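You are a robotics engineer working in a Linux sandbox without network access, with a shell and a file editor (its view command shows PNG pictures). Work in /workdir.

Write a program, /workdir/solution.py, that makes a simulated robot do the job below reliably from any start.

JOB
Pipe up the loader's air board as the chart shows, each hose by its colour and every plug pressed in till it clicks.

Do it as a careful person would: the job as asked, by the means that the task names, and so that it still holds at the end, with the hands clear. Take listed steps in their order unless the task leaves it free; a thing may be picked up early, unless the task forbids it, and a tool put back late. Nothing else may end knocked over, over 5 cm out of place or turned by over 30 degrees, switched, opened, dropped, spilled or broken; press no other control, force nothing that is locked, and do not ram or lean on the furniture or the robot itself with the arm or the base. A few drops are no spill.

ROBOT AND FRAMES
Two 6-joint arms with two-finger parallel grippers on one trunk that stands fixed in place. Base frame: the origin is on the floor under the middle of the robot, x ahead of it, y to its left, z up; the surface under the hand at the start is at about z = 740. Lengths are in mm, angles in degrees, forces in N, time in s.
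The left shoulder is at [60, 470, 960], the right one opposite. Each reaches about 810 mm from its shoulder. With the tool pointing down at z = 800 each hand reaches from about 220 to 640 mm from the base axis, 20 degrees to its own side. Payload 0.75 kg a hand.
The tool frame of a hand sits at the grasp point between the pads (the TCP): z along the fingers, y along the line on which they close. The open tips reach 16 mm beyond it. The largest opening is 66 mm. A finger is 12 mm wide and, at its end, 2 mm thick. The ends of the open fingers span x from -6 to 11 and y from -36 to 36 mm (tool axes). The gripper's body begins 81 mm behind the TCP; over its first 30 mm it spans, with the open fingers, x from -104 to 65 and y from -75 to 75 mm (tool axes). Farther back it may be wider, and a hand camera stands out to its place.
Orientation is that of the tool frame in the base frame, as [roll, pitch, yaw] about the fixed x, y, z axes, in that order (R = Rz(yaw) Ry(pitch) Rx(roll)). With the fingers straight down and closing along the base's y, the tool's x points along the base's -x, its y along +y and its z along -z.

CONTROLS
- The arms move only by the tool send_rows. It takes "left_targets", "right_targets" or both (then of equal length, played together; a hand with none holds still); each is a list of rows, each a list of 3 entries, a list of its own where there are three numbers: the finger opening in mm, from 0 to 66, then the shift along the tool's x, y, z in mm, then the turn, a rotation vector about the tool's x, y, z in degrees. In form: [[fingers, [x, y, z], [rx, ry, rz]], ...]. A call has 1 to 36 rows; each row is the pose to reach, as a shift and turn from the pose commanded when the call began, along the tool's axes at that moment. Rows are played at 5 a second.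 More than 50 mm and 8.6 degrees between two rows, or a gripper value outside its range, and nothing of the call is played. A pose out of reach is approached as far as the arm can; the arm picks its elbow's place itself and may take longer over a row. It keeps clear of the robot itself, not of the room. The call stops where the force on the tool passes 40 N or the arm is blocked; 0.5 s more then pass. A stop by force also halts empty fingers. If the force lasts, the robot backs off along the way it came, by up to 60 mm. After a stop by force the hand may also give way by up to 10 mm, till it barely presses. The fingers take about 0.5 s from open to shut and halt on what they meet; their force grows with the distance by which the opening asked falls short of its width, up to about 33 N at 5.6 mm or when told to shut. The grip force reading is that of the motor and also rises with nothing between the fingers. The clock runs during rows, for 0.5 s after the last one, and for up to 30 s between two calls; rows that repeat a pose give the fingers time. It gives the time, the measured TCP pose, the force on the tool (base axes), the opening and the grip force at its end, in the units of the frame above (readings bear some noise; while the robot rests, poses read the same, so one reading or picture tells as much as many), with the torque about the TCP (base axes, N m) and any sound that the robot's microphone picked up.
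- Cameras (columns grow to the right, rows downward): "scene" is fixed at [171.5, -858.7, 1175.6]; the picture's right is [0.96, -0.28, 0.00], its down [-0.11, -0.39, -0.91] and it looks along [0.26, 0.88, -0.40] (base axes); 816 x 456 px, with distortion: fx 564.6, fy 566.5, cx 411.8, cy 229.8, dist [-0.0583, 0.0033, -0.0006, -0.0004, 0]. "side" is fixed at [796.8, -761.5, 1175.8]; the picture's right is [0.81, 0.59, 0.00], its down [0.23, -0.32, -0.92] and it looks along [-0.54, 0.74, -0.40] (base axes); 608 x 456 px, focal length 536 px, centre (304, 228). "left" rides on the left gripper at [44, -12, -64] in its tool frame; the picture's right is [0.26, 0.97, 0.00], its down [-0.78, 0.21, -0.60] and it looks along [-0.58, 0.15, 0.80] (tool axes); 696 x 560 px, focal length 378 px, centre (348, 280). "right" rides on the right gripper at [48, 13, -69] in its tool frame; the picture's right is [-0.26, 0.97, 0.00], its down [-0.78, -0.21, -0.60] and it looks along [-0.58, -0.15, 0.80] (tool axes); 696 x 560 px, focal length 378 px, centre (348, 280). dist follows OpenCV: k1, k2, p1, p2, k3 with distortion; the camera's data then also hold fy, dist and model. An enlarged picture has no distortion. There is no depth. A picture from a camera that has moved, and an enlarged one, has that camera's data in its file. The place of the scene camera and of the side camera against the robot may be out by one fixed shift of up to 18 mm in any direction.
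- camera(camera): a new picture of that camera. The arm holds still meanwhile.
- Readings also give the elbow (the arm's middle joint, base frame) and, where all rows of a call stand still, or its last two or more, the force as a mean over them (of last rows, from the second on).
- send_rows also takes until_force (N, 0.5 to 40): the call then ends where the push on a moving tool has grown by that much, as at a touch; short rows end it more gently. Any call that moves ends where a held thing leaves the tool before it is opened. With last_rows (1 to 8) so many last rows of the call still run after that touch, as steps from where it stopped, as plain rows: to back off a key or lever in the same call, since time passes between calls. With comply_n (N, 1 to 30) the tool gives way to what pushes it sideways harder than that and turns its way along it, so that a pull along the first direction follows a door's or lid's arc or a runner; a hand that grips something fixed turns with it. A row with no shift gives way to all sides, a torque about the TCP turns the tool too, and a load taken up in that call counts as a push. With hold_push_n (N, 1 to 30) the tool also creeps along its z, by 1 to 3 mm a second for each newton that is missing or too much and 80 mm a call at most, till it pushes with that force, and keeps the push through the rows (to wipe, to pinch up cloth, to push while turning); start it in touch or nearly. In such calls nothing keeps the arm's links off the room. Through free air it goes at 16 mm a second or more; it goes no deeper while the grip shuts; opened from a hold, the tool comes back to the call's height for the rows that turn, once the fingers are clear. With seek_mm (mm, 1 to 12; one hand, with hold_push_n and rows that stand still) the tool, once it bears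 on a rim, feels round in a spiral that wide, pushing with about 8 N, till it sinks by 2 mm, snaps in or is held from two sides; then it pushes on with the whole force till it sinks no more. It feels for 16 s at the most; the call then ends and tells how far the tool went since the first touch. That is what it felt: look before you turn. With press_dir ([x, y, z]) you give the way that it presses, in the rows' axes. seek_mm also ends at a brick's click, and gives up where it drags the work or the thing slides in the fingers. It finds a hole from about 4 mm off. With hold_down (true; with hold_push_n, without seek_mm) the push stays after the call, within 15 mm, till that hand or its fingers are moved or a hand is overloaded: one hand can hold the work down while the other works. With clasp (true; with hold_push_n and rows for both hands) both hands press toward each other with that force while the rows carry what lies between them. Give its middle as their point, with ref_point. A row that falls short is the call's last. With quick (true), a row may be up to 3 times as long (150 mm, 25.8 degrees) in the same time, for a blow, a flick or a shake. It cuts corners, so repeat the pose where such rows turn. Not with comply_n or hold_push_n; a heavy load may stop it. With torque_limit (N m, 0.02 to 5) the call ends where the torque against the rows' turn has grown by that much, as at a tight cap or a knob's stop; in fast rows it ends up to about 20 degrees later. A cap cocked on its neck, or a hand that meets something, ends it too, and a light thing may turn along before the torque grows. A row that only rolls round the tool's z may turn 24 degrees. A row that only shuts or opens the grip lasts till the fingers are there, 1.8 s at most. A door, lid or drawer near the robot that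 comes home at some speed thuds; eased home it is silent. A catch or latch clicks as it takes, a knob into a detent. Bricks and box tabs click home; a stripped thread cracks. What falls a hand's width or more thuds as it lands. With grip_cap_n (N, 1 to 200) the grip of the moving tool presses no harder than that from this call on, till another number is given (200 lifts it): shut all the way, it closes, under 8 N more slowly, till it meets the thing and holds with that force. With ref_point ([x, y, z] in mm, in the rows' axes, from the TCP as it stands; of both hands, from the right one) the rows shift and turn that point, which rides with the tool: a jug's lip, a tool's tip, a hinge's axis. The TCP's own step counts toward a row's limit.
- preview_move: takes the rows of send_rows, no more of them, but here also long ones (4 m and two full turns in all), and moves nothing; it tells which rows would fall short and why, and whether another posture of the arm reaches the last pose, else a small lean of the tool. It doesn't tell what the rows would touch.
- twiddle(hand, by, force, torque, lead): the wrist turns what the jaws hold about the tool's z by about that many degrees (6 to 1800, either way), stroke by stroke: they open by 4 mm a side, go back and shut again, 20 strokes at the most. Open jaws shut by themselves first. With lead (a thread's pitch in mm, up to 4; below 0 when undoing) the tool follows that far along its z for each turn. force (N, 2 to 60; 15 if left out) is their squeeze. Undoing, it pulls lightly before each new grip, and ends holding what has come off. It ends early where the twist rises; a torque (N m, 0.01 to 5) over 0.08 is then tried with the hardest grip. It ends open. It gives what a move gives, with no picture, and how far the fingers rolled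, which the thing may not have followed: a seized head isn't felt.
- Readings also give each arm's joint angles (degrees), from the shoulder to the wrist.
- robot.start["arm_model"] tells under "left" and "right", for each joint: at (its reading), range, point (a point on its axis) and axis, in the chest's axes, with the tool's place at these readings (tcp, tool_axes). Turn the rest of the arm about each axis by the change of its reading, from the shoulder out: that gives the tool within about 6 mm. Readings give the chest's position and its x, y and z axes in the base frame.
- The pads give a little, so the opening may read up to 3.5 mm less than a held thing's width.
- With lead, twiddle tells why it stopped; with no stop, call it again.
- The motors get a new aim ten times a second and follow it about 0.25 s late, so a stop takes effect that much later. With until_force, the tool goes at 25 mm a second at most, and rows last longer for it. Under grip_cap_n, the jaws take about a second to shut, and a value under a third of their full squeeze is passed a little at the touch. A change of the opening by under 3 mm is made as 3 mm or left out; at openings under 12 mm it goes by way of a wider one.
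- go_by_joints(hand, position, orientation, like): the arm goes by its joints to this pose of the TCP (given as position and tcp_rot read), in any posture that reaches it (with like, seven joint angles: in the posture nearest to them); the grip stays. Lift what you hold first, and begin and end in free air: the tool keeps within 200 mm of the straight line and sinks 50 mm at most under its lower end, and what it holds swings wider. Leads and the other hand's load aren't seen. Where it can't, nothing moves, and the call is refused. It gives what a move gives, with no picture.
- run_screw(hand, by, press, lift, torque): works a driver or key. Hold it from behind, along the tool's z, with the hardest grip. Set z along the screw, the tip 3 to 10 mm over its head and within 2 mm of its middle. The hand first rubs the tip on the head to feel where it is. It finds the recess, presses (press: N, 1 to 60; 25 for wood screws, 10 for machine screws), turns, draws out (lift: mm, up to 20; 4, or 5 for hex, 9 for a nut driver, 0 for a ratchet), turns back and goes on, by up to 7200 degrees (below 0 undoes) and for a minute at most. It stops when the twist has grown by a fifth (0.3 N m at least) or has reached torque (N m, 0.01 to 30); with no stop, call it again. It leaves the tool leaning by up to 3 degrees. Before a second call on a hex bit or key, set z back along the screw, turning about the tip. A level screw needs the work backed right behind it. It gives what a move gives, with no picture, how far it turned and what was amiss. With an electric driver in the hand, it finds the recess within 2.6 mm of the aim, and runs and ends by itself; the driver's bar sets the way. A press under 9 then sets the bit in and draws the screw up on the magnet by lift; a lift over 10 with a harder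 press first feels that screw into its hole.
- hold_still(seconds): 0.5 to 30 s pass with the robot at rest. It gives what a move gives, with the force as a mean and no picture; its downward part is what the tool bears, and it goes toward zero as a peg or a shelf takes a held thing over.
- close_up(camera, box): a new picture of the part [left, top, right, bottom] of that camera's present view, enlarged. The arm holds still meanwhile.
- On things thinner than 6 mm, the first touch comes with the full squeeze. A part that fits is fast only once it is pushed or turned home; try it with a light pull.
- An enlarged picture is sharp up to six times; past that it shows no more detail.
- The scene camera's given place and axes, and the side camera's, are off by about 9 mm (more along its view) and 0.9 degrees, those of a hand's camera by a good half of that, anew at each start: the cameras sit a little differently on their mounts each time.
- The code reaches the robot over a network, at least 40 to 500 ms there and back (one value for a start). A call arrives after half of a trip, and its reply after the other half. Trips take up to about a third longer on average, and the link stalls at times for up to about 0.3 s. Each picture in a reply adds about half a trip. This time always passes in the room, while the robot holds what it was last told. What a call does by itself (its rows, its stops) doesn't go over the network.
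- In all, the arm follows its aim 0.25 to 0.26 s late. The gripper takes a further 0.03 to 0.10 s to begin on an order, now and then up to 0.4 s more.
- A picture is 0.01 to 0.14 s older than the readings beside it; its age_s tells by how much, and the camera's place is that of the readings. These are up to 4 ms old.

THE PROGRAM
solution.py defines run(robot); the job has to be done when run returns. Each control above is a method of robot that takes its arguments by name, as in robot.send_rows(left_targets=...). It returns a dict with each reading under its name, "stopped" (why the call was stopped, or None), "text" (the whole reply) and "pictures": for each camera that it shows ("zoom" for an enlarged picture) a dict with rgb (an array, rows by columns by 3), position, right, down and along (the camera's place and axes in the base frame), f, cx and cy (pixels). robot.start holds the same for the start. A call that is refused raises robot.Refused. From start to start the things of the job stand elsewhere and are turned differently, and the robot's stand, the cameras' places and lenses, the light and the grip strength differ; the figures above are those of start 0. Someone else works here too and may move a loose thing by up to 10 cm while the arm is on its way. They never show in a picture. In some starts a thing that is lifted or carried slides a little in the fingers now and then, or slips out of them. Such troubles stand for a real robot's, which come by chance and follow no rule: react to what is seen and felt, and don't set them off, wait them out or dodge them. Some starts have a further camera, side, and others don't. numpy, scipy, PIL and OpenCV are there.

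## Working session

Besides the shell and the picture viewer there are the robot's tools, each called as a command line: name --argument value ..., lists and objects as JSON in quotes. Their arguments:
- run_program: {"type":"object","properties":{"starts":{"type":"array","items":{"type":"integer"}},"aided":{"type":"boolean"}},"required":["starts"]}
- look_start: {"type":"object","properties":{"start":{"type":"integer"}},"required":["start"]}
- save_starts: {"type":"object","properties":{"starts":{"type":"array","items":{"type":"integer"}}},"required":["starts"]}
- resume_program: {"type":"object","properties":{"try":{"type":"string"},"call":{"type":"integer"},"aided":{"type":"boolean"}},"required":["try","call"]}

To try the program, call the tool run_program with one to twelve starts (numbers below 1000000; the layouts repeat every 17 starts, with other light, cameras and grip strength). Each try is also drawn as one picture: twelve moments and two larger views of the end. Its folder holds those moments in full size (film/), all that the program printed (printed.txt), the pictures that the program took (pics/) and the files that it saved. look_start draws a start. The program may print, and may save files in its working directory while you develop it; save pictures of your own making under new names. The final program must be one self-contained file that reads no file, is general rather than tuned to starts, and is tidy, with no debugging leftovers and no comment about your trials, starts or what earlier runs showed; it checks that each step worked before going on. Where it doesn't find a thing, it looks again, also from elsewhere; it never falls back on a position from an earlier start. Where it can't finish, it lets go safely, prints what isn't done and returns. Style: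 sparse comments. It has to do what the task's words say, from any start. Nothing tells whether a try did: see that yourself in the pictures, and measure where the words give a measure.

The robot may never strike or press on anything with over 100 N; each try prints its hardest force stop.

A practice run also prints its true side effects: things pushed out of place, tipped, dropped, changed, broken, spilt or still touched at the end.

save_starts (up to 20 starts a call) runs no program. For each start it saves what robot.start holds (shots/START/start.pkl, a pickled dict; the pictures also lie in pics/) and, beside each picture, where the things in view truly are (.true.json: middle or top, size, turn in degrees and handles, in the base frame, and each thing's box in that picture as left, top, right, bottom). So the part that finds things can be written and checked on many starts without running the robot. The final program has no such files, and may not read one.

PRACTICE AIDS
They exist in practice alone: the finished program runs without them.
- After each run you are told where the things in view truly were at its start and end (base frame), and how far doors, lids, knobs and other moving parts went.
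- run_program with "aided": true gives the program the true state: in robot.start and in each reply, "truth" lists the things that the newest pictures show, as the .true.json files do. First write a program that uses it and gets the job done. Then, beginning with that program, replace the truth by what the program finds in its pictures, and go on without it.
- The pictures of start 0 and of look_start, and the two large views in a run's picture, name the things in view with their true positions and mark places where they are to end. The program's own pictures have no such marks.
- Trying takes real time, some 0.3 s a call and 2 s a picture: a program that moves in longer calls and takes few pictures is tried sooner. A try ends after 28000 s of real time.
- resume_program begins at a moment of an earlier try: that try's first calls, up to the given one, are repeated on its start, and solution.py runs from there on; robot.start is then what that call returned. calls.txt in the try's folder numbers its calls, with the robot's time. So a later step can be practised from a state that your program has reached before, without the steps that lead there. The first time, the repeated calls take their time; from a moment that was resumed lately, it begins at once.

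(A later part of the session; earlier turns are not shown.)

```bash
cd /workdir && sed -n 1030,1540p solution.py
```

```text
    front = Plug(home.colour, home.centre + 4 * unit((view.eye - home.centre) * [1, 1, 0]), home.axis)
    ferrule, hose = (share(view, colour_mask(view, home.colour), front, t, (-1, 1)) for t in ((-17, -18), (-25, -26)))
    outlined = plug.score > 0.4 and norm(plug.centre - home.centre) < 2.5
    return has_colour(view, home) and hose - ferrule > (-0.1 if outlined else 0.7)


class Eyes(Room):
    """Finds the board and the plugs."""

    def lock_on(self, arm, least, off_by):
        """Find the board in a new picture, however far off the arm's model still is."""
        view = arm.view_of(arm.picture())
        fits = [track_board(view, T, 6) for T in board_guesses(view, least, off_by) + [view.T] * bool(arm.fixes)]
        T, info, met = max(fits, key=lambda fit: fit[2], default=(view.T, None, 0))
        if met < 0.45:
            return False
        if not arm.fixes:
            turn = rot(EZ * rotvec(T[:3, :3] @ view.T[:3, :3].T)[2])
            arm.base = pose(turn, (T[:3, 3] - turn @ view.eye) * [1, 1, 0]) @ arm.base
        arm.learn(view, T, info)
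        return True

    def calibrate(self, arm):
        side = -arm.sign
        pictures = []
        for x, y in ((-130, 380), (-150, 260), (-110, 150)):
            self.face(arm, np.array([x, side * y, TABLE]), 340, 0, 35, True)
            pictures.append(arm.picture())
        arm.gain = BENCH_COLOUR / np.median([p["rgb"][120:280, 150:550] for p in pictures], (0, 1, 2))
        arm.find_mount(pictures)
        for x, y in ((0, 80), (0, 0), (-60, 160), (60, 100), (0, 260)):
            if self.face(arm, np.array([x, side * y, 0]), 300, 0, 40, True) and self.lock_on(arm, 5, 250):
                break
        else:
            raise Failed("the air board is not found")
        for y, distance, azimuth, tilt, flipped in ((190, 230, 20, 50, True), (40, 210, -30, 60, True),
                                                    (170, 260, 0, 5, False), (30, 200, -25, 30, False),
                                                    (200, 200, 25, 35, False), (170, 180, -35, 45, False)):
            if self.face(arm, EY * side * y, distance, side * azimuth, tilt, flipped):
                self.lock_on(arm, 3, 40)

    def survey(self, arm, spots):
        """Plugs that lie on the table, each with a measure of how badly it is buried."""
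        buried, uncovered = {}, set()
        for x, y in spots:
            if not self.face(arm, np.array([x, -arm.sign * y, TABLE]), 320, 0, 28, True):
                continue
            view = arm.look(self.seated)
            for colour in self.open_colours():
                found = [p for p in find_plugs(view, colour) if p.centre[0] < -50 and p.centre[2] < TABLE + 45
                         and carry(inv(arm.base), p.centre)[0] > TABLE_EDGE]
                buried.update({plug: 500 * crowding(view, plug) for plug in found})
                if len(found) == 2:
                    labels = cv2.connectedComponents(colour_mask(view, colour, 0.54))[1].astype(np.float32)
                    necks = view.project(np.array([p.centre - p.axis * 28 for p in found]))
                    a, b = sample(cv2.dilate(labels, np.ones((5, 5))), necks, cv2.INTER_NEAREST)
                    if a == b > 0:
                        uncovered.add(colour)
        return {plug: buried[plug] + 150 * (plug.colour not in uncovered) for plug in distinct(buried)}

    def search(self, colour, near):
        """Look for free ends around a place, from ever more sides; yields those of each view."""
        earlier, views = [], []
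        for arm in sorted(self.arms, key=lambda arm: arm is not self.working):
            places = [(near, 170, 0, 35, False), (near, 190, 35 * arm.sign, 25, False), (near, 280, 0, 35, True)]
            places += [(np.array([x, near[1] + y, -30]), 300, 0, tilt, True)
                       for x, tilt in ((-70, 45), (30, 25)) for y in (-120, 120)]
            for where in places:
                if not self.face(arm, *where):
                    continue
                views = views[-2:] + [arm.look(self.seated)]
                found = [plug for plug in find_plugs(views[-1], colour)
                         if norm(plug.centre - near) < HOSE and plug.centre[0] < 110 and not self.is_home(plug)]
                # What seems to hang in the air may be background, unless two views agree on it.
                sure = [plug for plug in found
                        if plug.centre[2] < -12 or any(norm(plug.centre - other.centre) < 20 for other in earlier)]
                sure += self.half_fitted(views[-1], colour)
                if colour == "black" and len(views) > 1:
                    sure += standing_black_plugs(views, near[1])
                yield distinct(sure)
                earlier += found

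    def half_fitted(self, view, colour):
        """Plugs that stand in their port but are not known to be home."""
        guesses = [Plug(colour, port_top(port) + EZ * (HALF + 4), -EZ) for port in self.free_ports(colour)]
        plugs = [fit_plug(view, guess, np.array([1, 1, 3]), 4, 4) for guess in guesses]
        return [plug for plug in plugs if plug.score > 0.35 and has_colour(view, plug)
                and has_hose(view, colour_mask(view, colour), plug) > 0.6]

    def is_home(self, plug):
        return any(norm((plug.centre - port_top(port) - EZ * HALF) / [30, 16, 20]) < 1 for port in self.seated)

    def unconfirmed(self):
        """The ports taken for done in which no view shows a plug that is home."""
        doubtful = set(self.seated)
        for azimuth, tilt, flipped in ((0, 40, False), (25, 65, True), (-25, 45, False)):
            for port in ("DOOR", "OUT", "1", "P", "3", "SHUT", "2", "4", "OPEN", "BLAST"):
                arm = self.arms[PORTS[port] <= 0]
                if port in doubtful and self.face(arm, port_top(port) + EZ * 25, 220, azimuth, tilt, flipped):
                    view = arm.look(self.seated)
                    doubtful -= {p for p in doubtful if shows_home(view, seated_plug(self.seated[p], p))}
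        return doubtful

    def sight(self, arm, plug, doubt):
        """Find a plug anew that is believed to be within doubt mm of a place."""
        view = arm.look(self.seated)
        seen = refit_plug(view, plug, doubt, 2.5 * doubt, doubt + 1)
        if seen.score < 0.7:
            wider = [fit_plug(view, plug, 3 * doubt, 25, reach) for reach in (6, 12)]
            wider += [p for p in find_plugs(view, plug.colour) if norm(p.centre - plug.centre) < 8 * doubt]
            seen = max([seen] + wider, key=lambda p: p.score + 0.05 * (p is seen))
        needed = 0.68 if not has_colour(view, seen) else 0.32 if norm(seen.centre - plug.centre) < doubt else 0.42
        if seen.score < needed:
            raise Failed(f"the {plug.colour} plug is not where it was")
        return seen, view

    def in_hand(self, arm, held):
        """Where the held plug now sits in the tool's frame."""
        if not 12.3 < arm.opening < 15:
            raise Failed(f"the {held.colour} plug is not held")
        return self.sight(arm, held.carried(arm.tool), 2.5)[0].carried(inv(arm.tool))


SLEEVE, NECK = 2, 27  # places to grip, behind a sleeve's middle
SLANTS = {55: 0, 48: 10, 63: 14, 40: 45, 72: 60}  # and what each costs
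ANY_SLANTS = {55: 0, 72: 0, 40: 10, 90: 10, 25: 30, 110: 30, 130: 50}
Grip = namedtuple("Grip", "cost arm plug slant back pose start")
Plan = namedtuple("Plan", "cost grip port azimuth")  # without a port the plug is only moved to a better place


def as_held(slant, colour=None):
    axis = rot(EY * slant) @ EZ
    return Plug(colour, GRIP_POINT + SLEEVE * axis, axis)


class Planner(Eyes):
    """Chooses a plug, an arm, a grip and a way to the port."""

    def __init__(self, robot):
        super().__init__(robot)
        self.missed = []  # grip poses that came to nothing

    def grips(self, arm, plug, slants, back):
        """Yields the grips for which there is room, each with the posture from which the hand goes in."""
        hoses, anchor = self.arches(), self.anchor(plug.colour)
        if anchor:
            hoses = np.r_[hoses, hose_curve(plug, anchor)[4:]]
        for slant in slants:
            for spin in range(0, 360, 6):
                T = grasp_pose(plug, slant, back, rot(plug.axis * spin) @ across(plug.axis)[0])
                raised = norm(carry(T, GRIP_POINT) + back * plug.axis - plug.centre)
                before = backed_off(T, STANDOFF)
                if T[2, 2] > -0.1 or raised > 2.5:
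                    continue
                for q in arm.postures(T, 6):
                    start = nearest_posture(arm, before, q)
                    room = self.room_to_grip(arm, T, NARROW)
                    if room > 1.5 and start is not None and np.abs(start - q).max() < 100:
                        brush = max(0, 10 - min(hand_distance(X, OPEN, hoses) for X in (T, before)))
                        tried = sum(1 + (norm(gap(T, X)[3:]) < 10) for X in self.missed if norm(gap(T, X)[:3]) < 30)
                        cost = slants[slant] + 15 * raised + 8 * max(0, 8 - room) + 3 * brush + 60 * tried + strain(q)
                        yield Grip(cost, arm, plug, slant, back, T, start)

    def stances(self, arm, held, port):
        """Cost and azimuth of each way to stand a held plug in a port."""
        found, arches = [], self.arches()
        for azimuth in range(-70, 71, 5):
            T = upright_pose(held, azimuth, port_top(port) - EZ * STEM)
            postures = arm.postures(T, 8)
            if postures and arm.postures(shifted(T, EZ * 35), 5):
                room = min(self.clearance(arm, X, OPEN) for X in (T, backed_off(T, 25)))
                if room > 2:
                    brush = max(0, 5 - hand_distance(T, OPEN, arches))
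                    cost = min(map(strain, postures)) + 5 * max(0, 9 - room) + brush + 0.25 * abs(azimuth)
                    found.append((cost, azimuth))
        return found

    def short_route(self, arm, q, held, port, azimuth):
        """Postures that take a hose's second end along the front of the other hoses; None if there are none."""
        start, anchor, arches = arm.model(q), self.anchor(held.colour), self.arches()
        plug = held.carried(start)
        lifted = shifted(start, EZ * max(15, 20 - min(plug.tip[2], plug.centre[2] - 15)))
        goal = upright_pose(held, azimuth, port_top(port) + [-40, 0, 22])
        first = nearest_posture(arm, lifted, q)
        if first is None or np.abs(first - q).max() > 120:
            return None
        for last in sorted(arm.postures(goal, 8), key=lambda p: norm(p - first) + 3 * strain(p)):
            for front in (-50, -85, -120):
                places = np.linspace(carry(lifted, GRIP_POINT), carry(goal, GRIP_POINT), 5)
                places[1:-1, 0] = np.minimum(places[1:-1, 0], front)
                route = [arm.reach(*stop) for stop in zip(places, np.linspace(first, last, 5))]
                poses = [arm.model(p) for a, b in zip(route, route[1:]) for p in joint_samples(a, b)]
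                points = np.concatenate([carry(T, [held.tip, held.centre]) for T in poses])
                if (points[:, 2].min() > 8 and norm(points - anchor.centre, axis=1).max() < 0.85 * HOSE
                        and norm(points[:, None] - arches, axis=2).min(initial=99) > 20
                        and all(held.carried(T).axis[2] < 0.5 and self.clearance(arm, T, 14) > 5 for T in poses)):
                    return route
        return None

    def plan(self, plugs):
        """The best plan for any of these plugs, which come with a cost of their own; None if there is none."""
        stances = lru_cache(None)(lambda arm, slant, port: self.stances(arm, as_held(slant), port))
        plans = []
        for plug, own in plugs.items():
            ports = self.free_ports(plug.colour)
            mate = next((p for p in plugs if p.colour == plug.colour and p is not plug), None)
            grips = [grip for arm in self.arms for grip in self.grips(arm, plug, SLANTS, SLEEVE)]
            for port in ports:
                if grips and stands_in(plug, port):
                    return Plan(0, min(grips, key=lambda grip: grip.cost), port, 0)
                for grip in grips:
                    for cost, azimuth in stances(grip.arm, grip.slant, port):
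                        R = aim(azimuth, grip.slant)
                        if len(ports) == 1:
                            cost += 0.3 * norm(rotvec(R.T @ grip.pose[:3, :3]))
                        elif mate:
                            # The other end hangs beside the hand; it should come down in front of the board,
                            # and toward its own port, above all if the other arm has to take it there.
                            side = R[:, 1] * np.sign((mate.centre - plug.centre) @ grip.pose[:3, 1])
                            other = ports[ports[0] == port]
                            cost += 150 * max(0, side[0] + 0.6)
                            if side[1] * (PORTS[other] - PORTS[port]) < 0:
                                cost += 40 if stances(grip.arm, 55, other) else 400 * abs(side[1])
                        else:
                            cost += 150 + abs(azimuth)
                        plans.append(Plan(own + grip.cost + cost, grip, port, azimuth))
        tested = set()
        for plan in sorted(plans, key=lambda plan: plan.cost):
            grip = plan.grip
            if not self.anchor(grip.plug.colour):
                return plan
            if (id(grip), plan.azimuth // 30) not in tested and len(tested) < 60:
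                tested.add((id(grip), plan.azimuth // 30))
                q = nearest_posture(grip.arm, grip.pose, grip.start)
                if self.short_route(grip.arm, q, as_held(grip.slant, grip.plug.colour), plan.port, plan.azimuth):
                    return plan
        return None

    def plan_shift(self, plugs):
        """A plan to get hold of one of these plugs anyhow; None if there is none."""
        grips = [grip for plug in distinct(plugs) for arm in self.arms for back in (SLEEVE, NECK)
                 for grip in self.grips(arm, plug, ANY_SLANTS, back)]
        plans = [Plan(grip.cost + grip.back - 100 * grip.plug.score, grip, None, 0) for grip in grips]
        return min(plans, key=lambda plan: plan.cost, default=None)


PUSHES = (3, 6, 9, 14, 19, 23, 26, 29), (5, 12, 20, 26, 30, 34), (5, 12, 20, 28, 34, 38, 42)
PULLS = (-3, -6, -10, -15, -20, -25)
SURVEYS = [(-170, 400), (-170, 220), (-170, 40)], [(-230, -60), (-120, 120), (-230, 300), (-120, 500)]
ROUNDS, INSPECTIONS = 36, 4


class Job(Planner):
    def approach(self, plan, plugs):
        """Go to where the grip begins and look; plan anew if the plug is not as the plan took it to be."""
        for _ in range(3):
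            grip, arm = plan.grip, plan.grip.arm
            if grip.plug.colour in self.loose:
                self.loose[grip.plug.colour] = grip.plug
            self.missed.append(grip.pose)
            arm.fingers(OPEN)
            self.travel(arm, grip.start)
            plug, view = self.sight(arm, grip.plug, 5)
            T = grasp_pose(plug, grip.slant, grip.back, grip.pose[:3, 1])
            if norm(gap(T, grip.pose)) < 25 and self.room_to_grip(arm, T, NARROW) > 0.5 and arm.postures(T):
                if self.room_to_grip(arm, T, OPEN) < 4 or plug.lying and crowding(view, plug) > 0.02:
                    arm.fingers(NARROW)
                return plan._replace(grip=grip._replace(plug=plug, pose=T))
            self.missed.pop()
            plugs = {plug if other is grip.plug else other: cost for other, cost in plugs.items()}
            plan = self.plan(plugs) or self.plan_shift([plug])
            if plan is None:
                break
        raise Failed(f"there is no room to grip the {plug.colour} plug")

    def pick(self, grip):
        """Close in by sight and shut the fingers; returns the plug in the tool's frame."""
        arm, plug, T = grip.arm, grip.plug, grip.pose
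        for short, step, within in ((20, 7, 2), (0.5, 3, 1.5)):
            if self.clearance(arm, T, arm.grip) < -0.5:
                raise Failed(f"there is no room to grip the {plug.colour} plug")
            arm.line(backed_off(T, short), step, within)
            plug, _ = self.sight(arm, plug, 3)
            T = grasp_pose(plug, grip.slant, grip.back, T[:3, 1])
        miss = carry(T, GRIP_POINT) - carry(arm.tool, GRIP_POINT)
        miss -= plug.axis * np.clip(miss @ plug.axis, -2, 2)
        if 1.8 < norm(miss) < 12:
            arm.line(shifted(arm.tool, miss), 2, 1.5)
        arm.fingers(0)
        return plug.carried(inv(arm.tool))

    def shift(self, arm, held):
        """Set a plug down on open ground in front of its ports."""
        plug = held.carried(arm.tool)
        lowest = min(plug.tip[2], plug.centre[2] - RADIUS)
        lift = max(20, 10 - lowest)
        x, most = (-100, 20) if self.anchor(plug.colour) else (-165 + 35 * plug.axis[0], 60)
        place = [x, np.mean([PORTS[port] for port in CHART[plug.colour]])]
        way = np.clip(place - plug.centre[:2], [-200, -most], [100, most])
        arm.line(shifted(arm.tool, EZ * lift), 6, 10)
        arm.line(shifted(arm.tool, EX * way[0]), 8, 10)
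        with suppress(Failed):
            arm.line(shifted(arm.tool, EY * way[1]), 8, 10)
        self.sink(arm, lowest + lift - TABLE - 3)
        self.loose[plug.colour] = held.carried(arm.tool)

    def bring_first(self, arm, held, port, azimuth):
        """Stand the held plug upright in front of its port, the hose's other end on the table beside it."""
        front = port_top(port) - EX * (85 - abs(azimuth) / 2)
        postures = arm.postures(upright_pose(held, azimuth, front + [-15, 0, 110]))
        if not postures:
            raise Failed(f"there is no way to port {port}")
        q = min(postures, key=strain)
        arm.line(shifted(arm.tool, EZ * 90), 12, 10)
        arm.swing(self.overhead(arm, arm.q), self.overhead(arm, q), q)
        arm.line(upright_pose(held, azimuth, front + EZ * 22), 12, 10)
        arm.line(upright_pose(held, azimuth, port_top(port) + [-35, 0, 20]), 8, 10)
        return azimuth

    def bring_second(self, arm, held, port, planned):
        """Stand the held plug upright in front of its port without stretching the hose."""
        others = sorted(self.stances(arm, held, port), key=lambda stance: stance[0] + abs(stance[1] - planned))
        for azimuth in [planned] + [azimuth for _, azimuth in others]:
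            route = self.short_route(arm, arm.q, held, port, azimuth)
            if route:
                arm.line(arm.model(route[0]), 12, 10)
                arm.swing(*route[1:])
                return azimuth
        raise Failed(f"there is no way to port {port}")

    def enter(self, arm, held, port):
        """Lower the stem into the bore by sight, never reversing the shoulder."""
        stuck = 0
        for _ in range(14):
            held = self.in_hand(arm, held)
            tip = carry(arm.tool, held.tip) - port_top(port)
            if tip[2] < 0.2 * min(stuck, 3) - 1.2 and norm(tip[:2]) < 2.5:
                return held
            stuck += tip[2] < 0.5
            if stuck > 5 or tip[2] < 0 and norm(tip[:2]) > 5:
                break
            drop = min(6, tip[2] - 2) if tip[2] > 3 else 0.5 if norm(tip[:2]) > 0.8 else 3.5
            arm.line(shifted(arm.tool, [-tip[0], -tip[1], -drop]), 1.5)
        return None

    def push(self, arm, held, port, forces):
        """Load the plug in steps, keeping it upright over the bore.  True if it clicks."""
        level = pose(turn_onto(held.carried(arm.tool).axis, -EZ) @ arm.tool[:3, :3], np.zeros(3))
        bias = np.zeros(2)
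        for force in forces:
            off = carry(arm.tool, held.centre) - port_top(port)
            bias = np.clip(bias - 0.7 * (off[:2] - np.clip(off[:2], -0.5, 0.5)), -2.5, 2.5)
            place = port_top(port) + np.r_[bias, max(HALF, off[2] - 2 * np.sign(force))]
            reply = arm.press(shifted(level, place - carry(level, held.centre)), held.centre,
                              force - np.sign(force) * np.array([3, 1.5, 0, 0, 0]))
            off = carry(arm.tool, held.centre) - port_top(port)
            clicked = any(sound in str(reply.get("heard")) for sound in ("snap", "click"))
            if clicked or reply["stopped"] or norm(off[:2]) > 3 or off[2] > HALF + STEM + 1:
                break
        if not reply["stopped"]:
            arm.press(arm.tool, held.centre, np.linspace(force, 0, 6)[1:])
        return clicked

    def push_home(self, arm, held, port):
        """Press till the plug clicks or is seen to be home.  False if it will not go in."""
        for forces in PUSHES:
            if self.push(arm, held, port, forces) and carry(arm.tool, held.centre)[2] < HALF + 2.5:
                return True
            held = self.in_hand(arm, held)
            plug = held.carried(arm.tool)
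            if norm(plug.centre - port_top(port) - EZ * HALF) < 1.5:
                return True
            if plug.tip[2] > -3:
                return False
        self.push(arm, held, port, PULLS)
        return False

    def insert(self, arm, held, port, azimuth):
        for _ in range(4):
            held = self.in_hand(arm, held)
            stances = self.stances(arm, held, port)
            if not stances:
                raise Failed(f"the {held.colour} plug has slid in the fingers")
            azimuth = min(stances, key=lambda stance: stance[0] + 3 * abs(stance[1] - azimuth))[1]
            arm.line(upright_pose(held, azimuth, port_top(port) + EZ * 12), 6)
            entered = self.enter(arm, held, port)
            if entered and self.push_home(arm, entered, port):
                return
            arm.line(shifted(arm.tool, EZ * 28), 4)
        raise Failed(f"the {held.colour} plug does not click into port {port}")

    def let_go(self, arm):
        if arm.grip != WIDE:
            arm.fingers(OPEN)
            arm.line(backed_off(arm.tool, STANDOFF), 8, 15)

    def sink(self, arm, most):
        """Lower the hand by so much, or as far as there is room."""
        depth = 0
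        while depth < most and self.clearance(arm, shifted(arm.tool, -EZ * depth), OPEN) > 8:
            depth += 2
        arm.line(shifted(arm.tool, -EZ * depth), 8, 10)

    def lower(self, arm):
        """Bring whatever the hand holds down to the table in front of the board."""
        if arm.opening > 3 and arm.grip == 0 and arm.tool[2, 3] > TABLE + 55:
            with suppress(Failed):
                arm.line(shifted(arm.tool, EZ * max(0, 55 - arm.tool[2, 3])), 5, 10)
                arm.line(shifted(arm.tool, EX * min(0, -95 - arm.tool[0, 3])), 10, 10)
                self.sink(arm, arm.tool[2, 3] - TABLE - 42)

    def carry_out(self, plan):
        """Take one plug to its port and press it home."""
        arm, port, colour = plan.grip.arm, plan.port, plan.grip.plug.colour
        held = self.pick(plan.grip)
        if port is None:
            return self.shift(arm, held)
        held = self.in_hand(arm, held)
        if not (stands_in(plan.grip.plug, port) and self.push_home(arm, held, port)):
            try:
                bring = self.bring_second if self.anchor(colour) else self.bring_first
                self.insert(arm, held, port, bring(arm, held, port, plan.azimuth))
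            except Failed:
                if not stands_in(held.carried(arm.tool), port) or carry(arm.tool, held.tip)[2] > -7:
                    self.lower(arm)
                self.loose[colour] = Plug(colour, np.r_[arm.tool[:2, 3], -15], -EZ)
                raise
        self.seated[port] = colour
        self.missed.clear()
        self.loose[colour] = Plug(colour, port_top(port) + [-65, 55 * np.sign(plan.azimuth), -25], -EZ)
        if not self.free_ports(colour):
            del self.loose[colour]

    def next_plan(self):
        """A plan, or None, and the plugs it was chosen from.  A hose that has been begun comes first."""
        for colour, end in self.loose.items():
            seen = {}
            for found in self.search(colour, end.centre):
                plugs = {plug: 100 * (1 - plug.score) for plug in found}
                plan = self.plan(plugs) or (self.plan_shift({**seen, **plugs}) if seen else None)
                seen.update(plugs)
                if plan:
                    return plan, plugs if plan.port else seen
        plugs, plan = {}, None
        for spots in SURVEYS:
            for arm in self.arms:
                side_done = all(PORTS[CHART[colour][0]] * arm.sign > 0 for colour in self.open_colours())
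                if side_done and spots is SURVEYS[0]:
                    continue
                plugs.update(self.survey(arm, spots))
                plugs = {plug: plugs[plug] for plug in distinct(plugs)}
                plan = self.plan(plugs)
                if plan and plan.cost < 140:
                    break
            if plan:
                return plan, plugs
        return self.plan_shift(plugs), plugs

    def inspect(self):
        """Look over the board; a plug that has come out is to be fitted again."""
        for port in self.unconfirmed():
            print(f"The plug in port {port} does not look home.")
            colour = self.seated.pop(port)
            self.loose[colour] = Plug(colour, port_top(port) - EX * 20, -EZ)

    def work_on(self):
        """Deal with the next plug.  False if none is found that can be gripped."""
        plan, plugs = self.next_plan()
        if plan is None:
            print("No loose plug is found that can be gripped.")
            return False
        self.carry_out(self.approach(plan, plugs))
        self.let_go(self.working)
        return True

    def pipe_up(self):
        for arm in self.arms:
            self.calibrate(arm)
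        inspections = 0
        for _ in range(ROUNDS):
            try:
                if self.open_colours() and self.work_on():
                    continue
                self.inspect()
                inspections += 1
                if not self.open_colours() or inspections == INSPECTIONS:
                    break
            except Failed as trouble:
                print(f"Setback: {trouble}.")
                with suppress(Failed):
                    self.let_go(self.working)

    def stand_clear(self):
        with suppress(Failed):
            self.lower(self.working)
            self.let_go(self.working)
        self.park(self.working)


def run(robot):
    job = Job(robot)
    for step in job.pipe_up, job.stand_clear:
        try:
            step()
        except (Failed, robot.Refused) as trouble:
            print(f"Stopped: {trouble}.")
    for colour in job.open_colours():
        print(f"Not done: the {colour} hose is not in {' and '.join(job.free_ports(colour))}.")
```

run_program --starts '[5101,5102,5106,5107,5109,5110,5113,5111,5112,5116,5103,5105]'

```text
start 5101: the program ran to its end; ended at 1073 s after 579 calls; force stops 0; side effects: none; picture: runs/031_start5101/film.png
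truly, at the start (base frame, mm): blue air hose middle [301.0, 120.0, 744.0]; blue hose plug middle [394.0, 172.0, 747.0], turned -88.0 degrees; blue hose plug middle [397.0, 76.0, 747.0], turned -88.0 degrees; black air hose middle [331.0, 286.0, 744.0]; black hose plug middle [431.0, 323.0, 747.0], turned -97.0 degrees; black hose plug middle [419.0, 227.0, 747.0], turned -97.0 degrees; red air hose middle [314.0, -162.0, 744.0]; red hose plug middle [418.0, -144.0, 747.0], turned -107.0 degrees; red hose plug middle [390.0, -236.0, 747.0], turned -107.0 degrees; green air hose middle [278.0, -358.0, 744.0]; green hose plug middle [383.0, -351.0, 747.0], turned -113.0 degrees; green hose plug middle [346.0, -439.0, 747.0], turned -113.0 degrees; yellow air hose middle [307.0, -14.0, 744.0]; yellow hose plug middle [411.0, 10.0, 747.0], turned -104.0 degrees; yellow hose plug middle [387.0, -83.0, 747.0], turned -104.0 degrees
truly, at the end (base frame, mm): blue air hose middle [542.0, 127.0, 891.0]; blue hose plug middle [535.0, 40.0, 804.0], turned 70.0 degrees; blue hose plug middle [535.0, 220.0, 804.0], turned 48.0 degrees; black air hose middle [533.0, 60.0, 896.0]; black hose plug middle [535.0, -5.0, 804.0], turned 53.0 degrees; black hose plug middle [535.0, 125.0, 804.0], turned 56.0 degrees; red air hose middle [541.0, -150.0, 886.0]; red hose plug middle [535.0, -254.0, 804.0], turned 132.0 degrees; red hose plug middle [535.0, -50.0, 804.0], turned 111.0 degrees; green air hose middle [520.0, -163.0, 888.0]; green hose plug middle [535.0, -95.0, 804.0], turned 63.0 degrees; green hose plug middle [535.0, -210.0, 804.0], turned 43.0 degrees; yellow air hose middle [544.0, -235.0, 888.0]; yellow hose plug middle [535.0, -329.0, 804.0], turned 57.0 degrees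; yellow hose plug middle [535.0, -140.0, 804.0], turned 57.0 degrees
Setback: a move ended early (stopped in row 6 (right hand): the held thing left the tool; the commanded pose is now the measured one).

start 5102: the program ran to its end; ended at 1064 s after 537 calls; force stops 0; side effects: none; picture: runs/031_start5102/film.png
truly, at the start (base frame, mm): blue air hose middle [270.0, 5.0, 744.0]; blue hose plug middle [350.0, 74.0, 747.0], turned -76.0 degrees; blue hose plug middle [373.0, -19.0, 747.0], turned -76.0 degrees; black air hose middle [321.0, 151.0, 744.0]; black hose plug middle [395.0, 226.0, 747.0], turned -72.0 degrees; black hose plug middle [425.0, 135.0, 747.0], turned -72.0 degrees; red air hose middle [281.0, -176.0, 746.0]; red hose plug middle [382.0, -142.0, 748.0], turned -97.0 degrees; red hose plug middle [366.0, -236.0, 747.0], turned -97.0 degrees; green air hose middle [308.0, -323.0, 744.0]; green hose plug middle [411.0, -299.0, 747.0], turned -103.0 degrees; green hose plug middle [389.0, -392.0, 747.0], turned -103.0 degrees; yellow air hose middle [291.0, -123.0, 744.0]; yellow hose plug middle [396.0, -101.0, 747.0], turned -105.0 degrees; yellow hose plug middle [369.0, -194.0, 747.0], turned -104.0 degrees; hose chart middle [780.0, -268.0, 873.0], turned -103.0 degrees
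truly, at the end (base frame, mm): blue air hose middle [536.0, 29.0, 891.0]; blue hose plug middle [534.0, -59.0, 804.0], turned 50.0 degrees; blue hose plug middle [535.0, 120.0, 804.0], turned 47.0 degrees; black air hose middle [538.0, -41.0, 896.0]; black hose plug middle [535.0, -105.0, 804.0], turned 67.0 degrees; black hose plug middle [535.0, 25.0, 804.0], turned 43.0 degrees; red air hose middle [536.0, -251.0, 886.0]; red hose plug middle [535.0, -354.0, 804.0], turned 125.0 degrees; red hose plug middle [535.0, -150.0, 804.0], turned 120.0 degrees; green air hose middle [542.0, -252.0, 897.0]; green hose plug middle [535.0, -310.0, 804.0], turned 117.0 degrees; green hose plug middle [535.0, -195.0, 804.0], turned 122.0 degrees; yellow air hose middle [536.0, -334.0, 889.0]; yellow hose plug middle [535.0, -430.0, 804.0], turned 116.0 degrees; yellow hose plug middle [535.0, -240.0, 804.0], turned 116.0 degrees

start 5106: the program ran to its end; ended at 1228 s after 616 calls; force stops 0; side effects: none; picture: runs/031_start5106/film.png
truly, at the start (base frame, mm): blue air hose middle [258.0, 136.0, 744.0]; blue hose plug middle [361.0, 161.0, 747.0], turned -103.0 degrees; blue hose plug middle [339.0, 67.0, 747.0], turned -103.0 degrees; black air hose middle [378.0, 345.0, 744.0]; black hose plug middle [484.0, 334.0, 747.0], turned -123.0 degrees; black hose plug middle [432.0, 253.0, 747.0], turned -123.0 degrees; red air hose middle [238.0, -201.0, 744.0]; red hose plug middle [317.0, -130.0, 747.0], turned -75.0 degrees; red hose plug middle [342.0, -223.0, 747.0], turned -75.0 degrees; green air hose middle [324.0, -398.0, 744.0]; green hose plug middle [427.0, -372.0, 747.0], turned -103.0 degrees; green hose plug middle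 [406.0, -466.0, 747.0], turned -102.0 degrees; yellow air hose middle [307.0, -86.0, 747.0]; yellow hose plug middle [408.0, -43.0, 747.0], turned -102.0 degrees; yellow hose plug middle [389.0, -136.0, 747.0], turned -101.0 degrees; hose chart middle [757.0, 63.0, 873.0], turned -81.0 degrees
truly, at the end (base frame, mm): blue air hose middle [537.0, 132.0, 888.0]; blue hose plug middle [535.0, 220.0, 804.0], turned 126.0 degrees; blue hose plug middle [535.0, 41.0, 804.0], turned 131.0 degrees; black air hose middle [538.0, 58.0, 896.0]; black hose plug middle [535.0, -5.0, 804.0], turned 60.0 degrees; black hose plug middle [535.0, 125.0, 804.0], turned 28.0 degrees; red air hose middle [531.0, -152.0, 886.0]; red hose plug middle [535.0, -254.0, 804.0], turned 133.0 degrees; red hose plug middle [535.0, -50.0, 804.0], turned 108.0 degrees; green air hose middle [538.0, -152.0, 897.0]; green hose plug middle [535.0, -210.0, 804.0], turned 116.0 degrees; green hose plug middle [535.0, -95.0, 804.0], turned 120.0 degrees; yellow air hose middle [536.0, -225.0, 886.0]; yellow hose plug middle [535.0, -330.0, 804.0], turned 129.0 degrees; yellow hose plug middle [535.0, -140.0, 804.0], turned 120.0 degrees

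start 5107: the program ran to its end; ended at 980 s after 529 calls; force stops 0; side effects: none; picture: runs/031_start5107/film.png
truly, at the start (base frame, mm): blue air hose middle [305.0, 213.0, 744.0]; blue hose plug middle [411.0, 215.0, 747.0], turned -116.0 degrees; blue hose plug middle [369.0, 128.0, 747.0], turned -116.0 degrees; black air hose middle [356.0, 425.0, 744.0]; black hose plug middle [462.0, 423.0, 747.0], turned -118.0 degrees; black hose plug middle [417.0, 338.0, 747.0], turned -118.0 degrees; red air hose middle [279.0, -99.0, 744.0]; red hose plug middle [385.0, -93.0, 747.0], turned -114.0 degrees; red hose plug middle [346.0, -181.0, 747.0], turned -114.0 degrees; green air hose middle [248.0, -233.0, 744.0]; green hose plug middle [353.0, -242.0, 747.0], turned -122.0 degrees; green hose plug middle [303.0, -324.0, 747.0], turned -122.0 degrees; yellow air hose middle [321.0, 18.0, 744.0]; yellow hose plug middle [407.0, 80.0, 747.0], turned -81.0 degrees; yellow hose plug middle [422.0, -15.0, 747.0], turned -81.0 degrees
truly, at the end (base frame, mm): blue air hose middle [540.0, 180.0, 891.0]; blue hose plug middle [535.0, 90.0, 804.0], turned 112.0 degrees; blue hose plug middle [535.0, 270.0, 804.0], turned 110.0 degrees; black air hose middle [535.0, 110.0, 896.0]; black hose plug middle [535.0, 45.0, 804.0], turned 67.0 degrees; black hose plug middle [535.0, 175.0, 804.0], turned 53.0 degrees; red air hose middle [538.0, -101.0, 886.0]; red hose plug middle [535.0, -204.0, 804.0], turned 125.0 degrees; red hose plug middle [535.0, 0.0, 804.0], turned 121.0 degrees; green air hose middle [533.0, -103.0, 897.0]; green hose plug middle [535.0, -160.0, 804.0], turned 98.0 degrees; green hose plug middle [535.0,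 -45.0, 804.0], turned 104.0 degrees; yellow air hose middle [539.0, -185.0, 889.0]; yellow hose plug middle [535.0, -279.0, 804.0], turned 66.0 degrees; yellow hose plug middle [535.0, -90.0, 804.0], turned 64.0 degrees

start 5109: the program ran to its end; ended at 1001 s after 536 calls; force stops 0; side effects: none; picture: runs/031_start5109/film.png
truly, at the start (base frame, mm): blue air hose middle [284.0, 75.0, 746.0]; blue hose plug middle [352.0, 146.0, 747.0], turned -73.0 degrees; blue hose plug middle [388.0, 81.0, 748.0], turned -62.0 degrees; black air hose middle [338.0, 416.0, 744.0]; black hose plug middle [432.0, 466.0, 747.0], turned -89.0 degrees; black hose plug middle [433.0, 370.0, 747.0], turned -89.0 degrees; red air hose middle [328.0, -142.0, 749.0]; red hose plug middle [413.0, -92.0, 747.0], turned -79.0 degrees; red hose plug middle [431.0, -186.0, 747.0], turned -80.0 degrees; green air hose middle [257.0, -202.0, 744.0]; green hose plug middle [362.0, -192.0, 747.0], turned -112.0 degrees; green hose plug middle [327.0, -281.0, 747.0], turned -112.0 degrees; yellow air hose middle [303.0, 66.0, 744.0]; yellow hose plug middle [409.0, 102.0, 747.0], turned -100.0 degrees; yellow hose plug middle [377.0, -21.0, 747.0], turned -115.0 degrees
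truly, at the end (base frame, mm): blue air hose middle [541.0, 228.0, 891.0]; blue hose plug middle [535.0, 140.0, 804.0], turned 58.0 degrees; blue hose plug middle [535.0, 320.0, 804.0], turned 55.0 degrees; black air hose middle [533.0, 160.0, 896.0]; black hose plug middle [535.0, 95.0, 804.0], turned 53.0 degrees; black hose plug middle [535.0, 225.0, 804.0], turned 55.0 degrees; red air hose middle [544.0, -59.0, 884.0]; red hose plug middle [535.0, -154.0, 804.0], turned 139.0 degrees; red hose plug middle [535.0, 49.0, 804.0], turned 136.0 degrees; green air hose middle [534.0, -53.0, 897.0]; green hose plug middle [534.0, -110.0, 804.0], turned 98.0 degrees; green hose plug middle [535.0, 5.0, 804.0], turned 103.0 degrees; yellow air hose middle [539.0, -136.0, 890.0]; yellow hose plug middle [535.0, -230.0, 804.0], turned 77.0 degrees; yellow hose plug middle [535.0, -41.0, 804.0], turned 52.0 degrees

start 5110: the program ran to its end; ended at 1154 s after 556 calls; force stops 0; side effects: none; picture: runs/031_start5110/film.png
truly, at the start (base frame, mm): blue air hose middle [264.0, 121.0, 745.0]; blue hose plug middle [370.0, 142.0, 747.0], turned -107.0 degrees; blue hose plug middle [337.0, 39.0, 748.0], turned -113.0 degrees; black air hose middle [301.0, 314.0, 744.0]; black hose plug middle [406.0, 327.0, 747.0], turned -110.0 degrees; black hose plug middle [374.0, 236.0, 747.0], turned -110.0 degrees; red air hose middle [286.0, -214.0, 744.0]; red hose plug middle [361.0, -139.0, 747.0], turned -72.0 degrees; red hose plug middle [391.0, -231.0, 747.0], turned -72.0 degrees; green air hose middle [282.0, -404.0, 744.0]; green hose plug middle [370.0, -345.0, 747.0], turned -84.0 degrees; green hose plug middle [381.0, -441.0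, 747.0], turned -83.0 degrees; yellow air hose middle [322.0, 21.0, 744.0]; yellow hose plug middle [410.0, 80.0, 747.0], turned -83.0 degrees; yellow hose plug middle [421.0, -16.0, 747.0], turned -83.0 degrees; hose chart middle [757.0, 35.0, 873.0], turned -96.0 degrees
truly, at the end (base frame, mm): blue air hose middle [539.0, 128.0, 891.0]; blue hose plug middle [535.0, 40.0, 804.0], turned 70.0 degrees; blue hose plug middle [535.0, 220.0, 804.0], turned 37.0 degrees; black air hose middle [538.0, 58.0, 896.0]; black hose plug middle [535.0, -5.0, 804.0], turned 50.0 degrees; black hose plug middle [535.0, 125.0, 804.0], turned 50.0 degrees; red air hose middle [533.0, -151.0, 886.0]; red hose plug middle [535.0, -254.0, 804.0], turned 113.0 degrees; red hose plug middle [535.0, -50.0, 804.0], turned 115.0 degrees; green air hose middle [538.0, -152.0, 897.0]; green hose plug middle [535.0, -210.0, 804.0], turned 130.0 degrees; green hose plug middle [535.0, -95.0, 804.0], turned 116.0 degrees; yellow air hose middle [542.0, -236.0, 889.0]; yellow hose plug middle [535.0, -329.0, 804.0], turned 62.0 degrees; yellow hose plug middle [535.0, -140.0, 804.0], turned 50.0 degrees

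start 5113: the program ran to its end; ended at 1088 s after 546 calls; force stops 0; side effects: none; picture: runs/031_start5113/film.png
truly, at the start (base frame, mm): blue air hose middle [301.0, 6.0, 744.0]; blue hose plug middle [388.0, 67.0, 747.0], turned -82.0 degrees; blue hose plug middle [401.0, -28.0, 747.0], turned -82.0 degrees; black air hose middle [316.0, 237.0, 744.0]; black hose plug middle [421.0, 251.0, 747.0], turned -110.0 degrees; black hose plug middle [389.0, 160.0, 747.0], turned -110.0 degrees; red air hose middle [331.0, -268.0, 744.0]; red hose plug middle [432.0, -237.0, 747.0], turned -100.0 degrees; red hose plug middle [416.0, -332.0, 747.0], turned -100.0 degrees; green air hose middle [287.0, -493.0, 744.0]; green hose plug middle [386.0, -456.0, 747.0], turned -96.0 degrees; green hose plug middle [375.0, -551.0, 747.0], turned -96.0 degrees; yellow air hose middle [291.0, -118.0, 744.0]; yellow hose plug middle [394.0, -93.0, 747.0], turned -103.0 degrees; yellow hose plug middle [372.0, -187.0, 747.0], turned -103.0 degrees
truly, at the end (base frame, mm): blue air hose middle [536.0, 29.0, 891.0]; blue hose plug middle [534.0, -59.0, 804.0], turned 45.0 degrees; blue hose plug middle [535.0, 120.0, 804.0], turned 41.0 degrees; black air hose middle [538.0, -41.0, 896.0]; black hose plug middle [535.0, -105.0, 804.0], turned 46.0 degrees; black hose plug middle [535.0, 25.0, 804.0], turned 53.0 degrees; red air hose middle [531.0, -253.0, 886.0]; red hose plug middle [535.0, -355.0, 804.0], turned 133.0 degrees; red hose plug middle [535.0, -150.0, 804.0], turned 109.0 degrees; green air hose middle [542.0, -253.0, 897.0]; green hose plug middle [534.0, -310.0, 804.0], turned 49.0 degrees; green hose plug middle [535.0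, -195.0, 804.0], turned 50.0 degrees; yellow air hose middle [541.0, -333.0, 889.0]; yellow hose plug middle [535.0, -429.0, 804.0], turned 126.0 degrees; yellow hose plug middle [535.0, -240.0, 804.0], turned 120.0 degrees

start 5111: the program ran to its end; ended at 1260 s after 574 calls; force stops 0; side effects: none; picture: runs/031_start5111/film.png
truly, at the start (base frame, mm): blue air hose middle [271.0, 155.0, 744.0]; blue hose plug middle [376.0, 171.0, 747.0], turned -108.0 degrees; blue hose plug middle [345.0, 80.0, 747.0], turned -108.0 degrees; black air hose middle [261.0, 263.0, 744.0]; black hose plug middle [345.0, 328.0, 747.0], turned -79.0 degrees; black hose plug middle [363.0, 234.0, 747.0], turned -79.0 degrees; red air hose middle [281.0, -164.0, 744.0]; red hose plug middle [386.0, -149.0, 747.0], turned -109.0 degrees; red hose plug middle [355.0, -240.0, 747.0], turned -109.0 degrees; green air hose middle [244.0, -342.0, 744.0]; green hose plug middle [333.0, -285.0, 747.0], turned -84.0 degrees; green hose plug middle [343.0, -380.0, 747.0], turned -84.0 degrees; yellow air hose middle [310.0, -36.0, 744.0]; yellow hose plug middle [390.0, 34.0, 747.0], turned -75.0 degrees; yellow hose plug middle [414.0, -59.0, 747.0], turned -75.0 degrees
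truly, at the end (base frame, mm): blue air hose middle [544.0, 130.0, 887.0]; blue hose plug middle [535.0, 220.0, 804.0], turned 125.0 degrees; blue hose plug middle [535.0, 41.0, 804.0], turned 132.0 degrees; black air hose middle [532.0, 62.0, 896.0]; black hose plug middle [535.0, -5.0, 804.0], turned 64.0 degrees; black hose plug middle [535.0, 125.0, 804.0], turned 59.0 degrees; red air hose middle [540.0, -151.0, 886.0]; red hose plug middle [535.0, -254.0, 804.0], turned 125.0 degrees; red hose plug middle [535.0, -50.0, 804.0], turned 119.0 degrees; green air hose middle [517.0, -164.0, 887.0]; green hose plug middle [534.0, -95.0, 804.0], turned 58.0 degrees; green hose plug middle [535.0, -210.0, 804.0], turned 54.0 degrees; yellow air hose middle [542.0, -235.0, 889.0]; yellow hose plug middle [535.0, -329.0, 804.0], turned 67.0 degrees; yellow hose plug middle [535.0, -140.0, 804.0], turned 55.0 degrees

start 5112: the program ran to its end; ended at 1403 s after 626 calls; force stops 0; side effects: none; picture: runs/031_start5112/film.png
truly, at the start (base frame, mm): blue air hose middle [270.0, -21.0, 744.0]; blue hose plug middle [351.0, 48.0, 747.0], turned -75.0 degrees; blue hose plug middle [372.0, -40.0, 747.0], turned -73.0 degrees; black air hose middle [238.0, 116.0, 744.0]; black hose plug middle [314.0, 189.0, 747.0], turned -73.0 degrees; black hose plug middle [342.0, 98.0, 747.0], turned -73.0 degrees; red air hose middle [290.0, -313.0, 744.0]; red hose plug middle [366.0, -240.0, 747.0], turned -73.0 degrees; red hose plug middle [394.0, -332.0, 747.0], turned -73.0 degrees; green air hose middle [236.0, -424.0, 744.0]; green hose plug middle [340.0, -407.0, 747.0], turned -108.0 degrees; green hose plug middle [311.0, -499.0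, 747.0], turned -107.0 degrees; yellow air hose middle [303.0, -46.0, 746.0]; yellow hose plug middle [409.0, -17.0, 747.0], turned -102.0 degrees; yellow hose plug middle [378.0, -129.0, 748.0], turned -112.0 degrees
truly, at the end (base frame, mm): blue air hose middle [541.0, 32.0, 891.0]; blue hose plug middle [535.0, -60.0, 804.0], turned 130.0 degrees; blue hose plug middle [535.0, 120.0, 804.0], turned 113.0 degrees; black air hose middle [537.0, -40.0, 896.0]; black hose plug middle [535.0, -105.0, 804.0], turned 79.0 degrees; black hose plug middle [535.0, 25.0, 804.0], turned 68.0 degrees; red air hose middle [539.0, -253.0, 886.0]; red hose plug middle [535.0, -354.0, 804.0], turned 72.0 degrees; red hose plug middle [535.0, -150.0, 804.0], turned 50.0 degrees; green air hose middle [533.0, -253.0, 897.0]; green hose plug middle [534.0, -310.0, 804.0], turned 89.0 degrees; green hose plug middle [535.0, -195.0, 804.0], turned 104.0 degrees; yellow air hose middle [543.0, -333.0, 889.0]; yellow hose plug middle [535.0, -430.0, 804.0], turned 130.0 degrees; yellow hose plug middle [535.0, -240.0, 804.0], turned 118.0 degrees

start 5116: the program ran to its end; ended at 1123 s after 559 calls; force stops 0; side effects: none; picture: runs/031_start5116/film.png
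truly, at the start (base frame, mm): blue air hose middle [311.0, 18.0, 744.0]; blue hose plug middle [386.0, 94.0, 747.0], turned -71.0 degrees; blue hose plug middle [416.0, 3.0, 747.0], turned -71.0 degrees; black air hose middle [284.0, 182.0, 744.0]; black hose plug middle [365.0, 249.0, 747.0], turned -77.0 degrees; black hose plug middle [386.0, 155.0, 747.0], turned -77.0 degrees; red air hose middle [378.0, -281.0, 744.0]; red hose plug middle [452.0, -205.0, 747.0], turned -71.0 degrees; red hose plug middle [483.0, -296.0, 747.0], turned -71.0 degrees; green air hose middle [295.0, -455.0, 744.0]; green hose plug middle [365.0, -375.0, 747.0], turned -68.0 degrees; green hose plug middle [401.0, -463.0, 747.0], turned -68.0 degrees; yellow air hose middle [360.0, -140.0, 744.0]; yellow hose plug middle [424.0, -55.0, 747.0], turned -64.0 degrees; yellow hose plug middle [466.0, -142.0, 747.0], turned -64.0 degrees
truly, at the end (base frame, mm): blue air hose middle [592.0, 77.0, 890.0]; blue hose plug middle [585.0, -10.0, 804.0], turned 47.0 degrees; blue hose plug middle [585.0, 170.0, 804.0], turned 44.0 degrees; black air hose middle [584.0, 10.0, 896.0]; black hose plug middle [585.0, -55.0, 804.0], turned 50.0 degrees; black hose plug middle [585.0, 75.0, 804.0], turned 60.0 degrees; red air hose middle [592.0, -200.0, 886.0]; red hose plug middle [585.0, -304.0, 804.0], turned 129.0 degrees; red hose plug middle [585.0, -100.0, 804.0], turned 108.0 degrees; green air hose middle [569.0, -215.0, 887.0]; green hose plug middle [584.0, -145.0, 804.0], turned 61.0 degrees; green hose plug middle [585.0, -260.0, 804.0], turned 58.0 degrees; yellow air hose middle [592.0, -283.0, 889.0]; yellow hose plug middle [585.0, -380.0, 804.0], turned 126.0 degrees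; yellow hose plug middle [585.0, -190.0, 804.0], turned 121.0 degrees

start 5103: the program ran to its end; ended at 1105 s after 561 calls; force stops 0; side effects: none; picture: runs/031_start5103/film.png
truly, at the start (base frame, mm): blue air hose middle [240.0, 28.0, 746.0]; blue hose plug middle [345.0, 50.0, 747.0], turned -105.0 degrees; blue hose plug middle [318.0, -44.0, 748.0], turned -106.0 degrees; black air hose middle [321.0, 299.0, 744.0]; black hose plug middle [424.0, 323.0, 747.0], turned -104.0 degrees; black hose plug middle [401.0, 230.0, 747.0], turned -103.0 degrees; red air hose middle [321.0, -92.0, 751.0]; red hose plug middle [420.0, -63.0, 747.0], turned -100.0 degrees; red hose plug middle [404.0, -158.0, 748.0], turned -100.0 degrees; green air hose middle [271.0, -240.0, 744.0]; green hose plug middle [367.0, -194.0, 747.0], turned -92.0 degrees; green hose plug middle [365.0, -290.0, 747.0], turned -91.0 degrees; yellow air hose middle [295.0, -71.0, 744.0]; yellow hose plug middle [390.0, -23.0, 747.0], turned -91.0 degrees; yellow hose plug middle [389.0, -119.0, 747.0], turned -90.0 degrees; hose chart middle [752.0, -173.0, 873.0], turned -84.0 degrees
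truly, at the end (base frame, mm): blue air hose middle [536.0, 131.0, 887.0]; blue hose plug middle [535.0, 220.0, 804.0], turned 121.0 degrees; blue hose plug middle [535.0, 40.0, 804.0], turned 116.0 degrees; black air hose middle [537.0, 59.0, 896.0]; black hose plug middle [535.0, -5.0, 804.0], turned 61.0 degrees; black hose plug middle [535.0, 125.0, 804.0], turned 56.0 degrees; red air hose middle [539.0, -152.0, 884.0]; red hose plug middle [535.0, -50.0, 804.0], turned 69.0 degrees; red hose plug middle [535.0, -255.0, 804.0], turned 44.0 degrees; green air hose middle [531.0, -133.0, 875.0]; green hose plug middle [535.0, -96.0, 804.0], turned 137.0 degrees; green hose plug middle [535.0, -209.0, 804.0], turned 83.0 degrees; yellow air hose middle [534.0, -234.0, 889.0]; yellow hose plug middle [535.0, -330.0, 804.0], turned 134.0 degrees; yellow hose plug middle [534.0, -140.0, 804.0], turned 107.0 degrees
Setback: a move ended early (stopped in row 7 (right hand): the held thing left the tool; the commanded pose is now the measured one).

start 5105: the program ran to its end; ended at 1064 s after 519 calls; force stops 0; side effects: none; picture: runs/031_start5105/film.png
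truly, at the start (base frame, mm): blue air hose middle [294.0, 75.0, 744.0]; blue hose plug middle [400.0, 83.0, 747.0], turned -112.0 degrees; blue hose plug middle [363.0, -6.0, 747.0], turned -112.0 degrees; black air hose middle [370.0, 138.0, 744.0]; black hose plug middle [445.0, 187.0, 747.0], turned -71.0 degrees; black hose plug middle [477.0, 96.0, 747.0], turned -71.0 degrees; red air hose middle [321.0, -283.0, 748.0]; red hose plug middle [373.0, -197.0, 747.0], turned -58.0 degrees; red hose plug middle [419.0, -254.0, 748.0], turned -47.0 degrees; green air hose middle [311.0, -342.0, 744.0]; green hose plug middle [417.0, -348.0, 747.0], turned -120.0 degrees; green hose plug middle [369.0, -431.0, 747.0], turned -120.0 degrees; yellow air hose middle [346.0, -76.0, 744.0]; yellow hose plug middle [447.0, -43.0, 747.0], turned -99.0 degrees; yellow hose plug middle [432.0, -138.0, 747.0], turned -99.0 degrees
truly, at the end (base frame, mm): blue air hose middle [582.0, 78.0, 891.0]; blue hose plug middle [585.0, -10.0, 804.0], turned 55.0 degrees; blue hose plug middle [585.0, 170.0, 804.0], turned 60.0 degrees; black air hose middle [574.0, -11.0, 890.0]; black hose plug middle [585.0, -55.0, 804.0], turned 30.0 degrees; black hose plug middle [585.0, 75.0, 804.0], turned 29.0 degrees; red air hose middle [583.0, -201.0, 886.0]; red hose plug middle [585.0, -304.0, 804.0], turned 115.0 degrees; red hose plug middle [585.0, -100.0, 804.0], turned 113.0 degrees; green air hose middle [587.0, -202.0, 897.0]; green hose plug middle [585.0, -260.0, 804.0], turned 127.0 degrees; green hose plug middle [585.0, -145.0, 804.0], turned 115.0 degrees; yellow air hose middle [594.0, -283.0, 889.0]; yellow hose plug middle [585.0, -380.0, 804.0], turned 133.0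 degrees; yellow hose plug middle [585.0, -190.0, 804.0], turned 122.0 degrees
```

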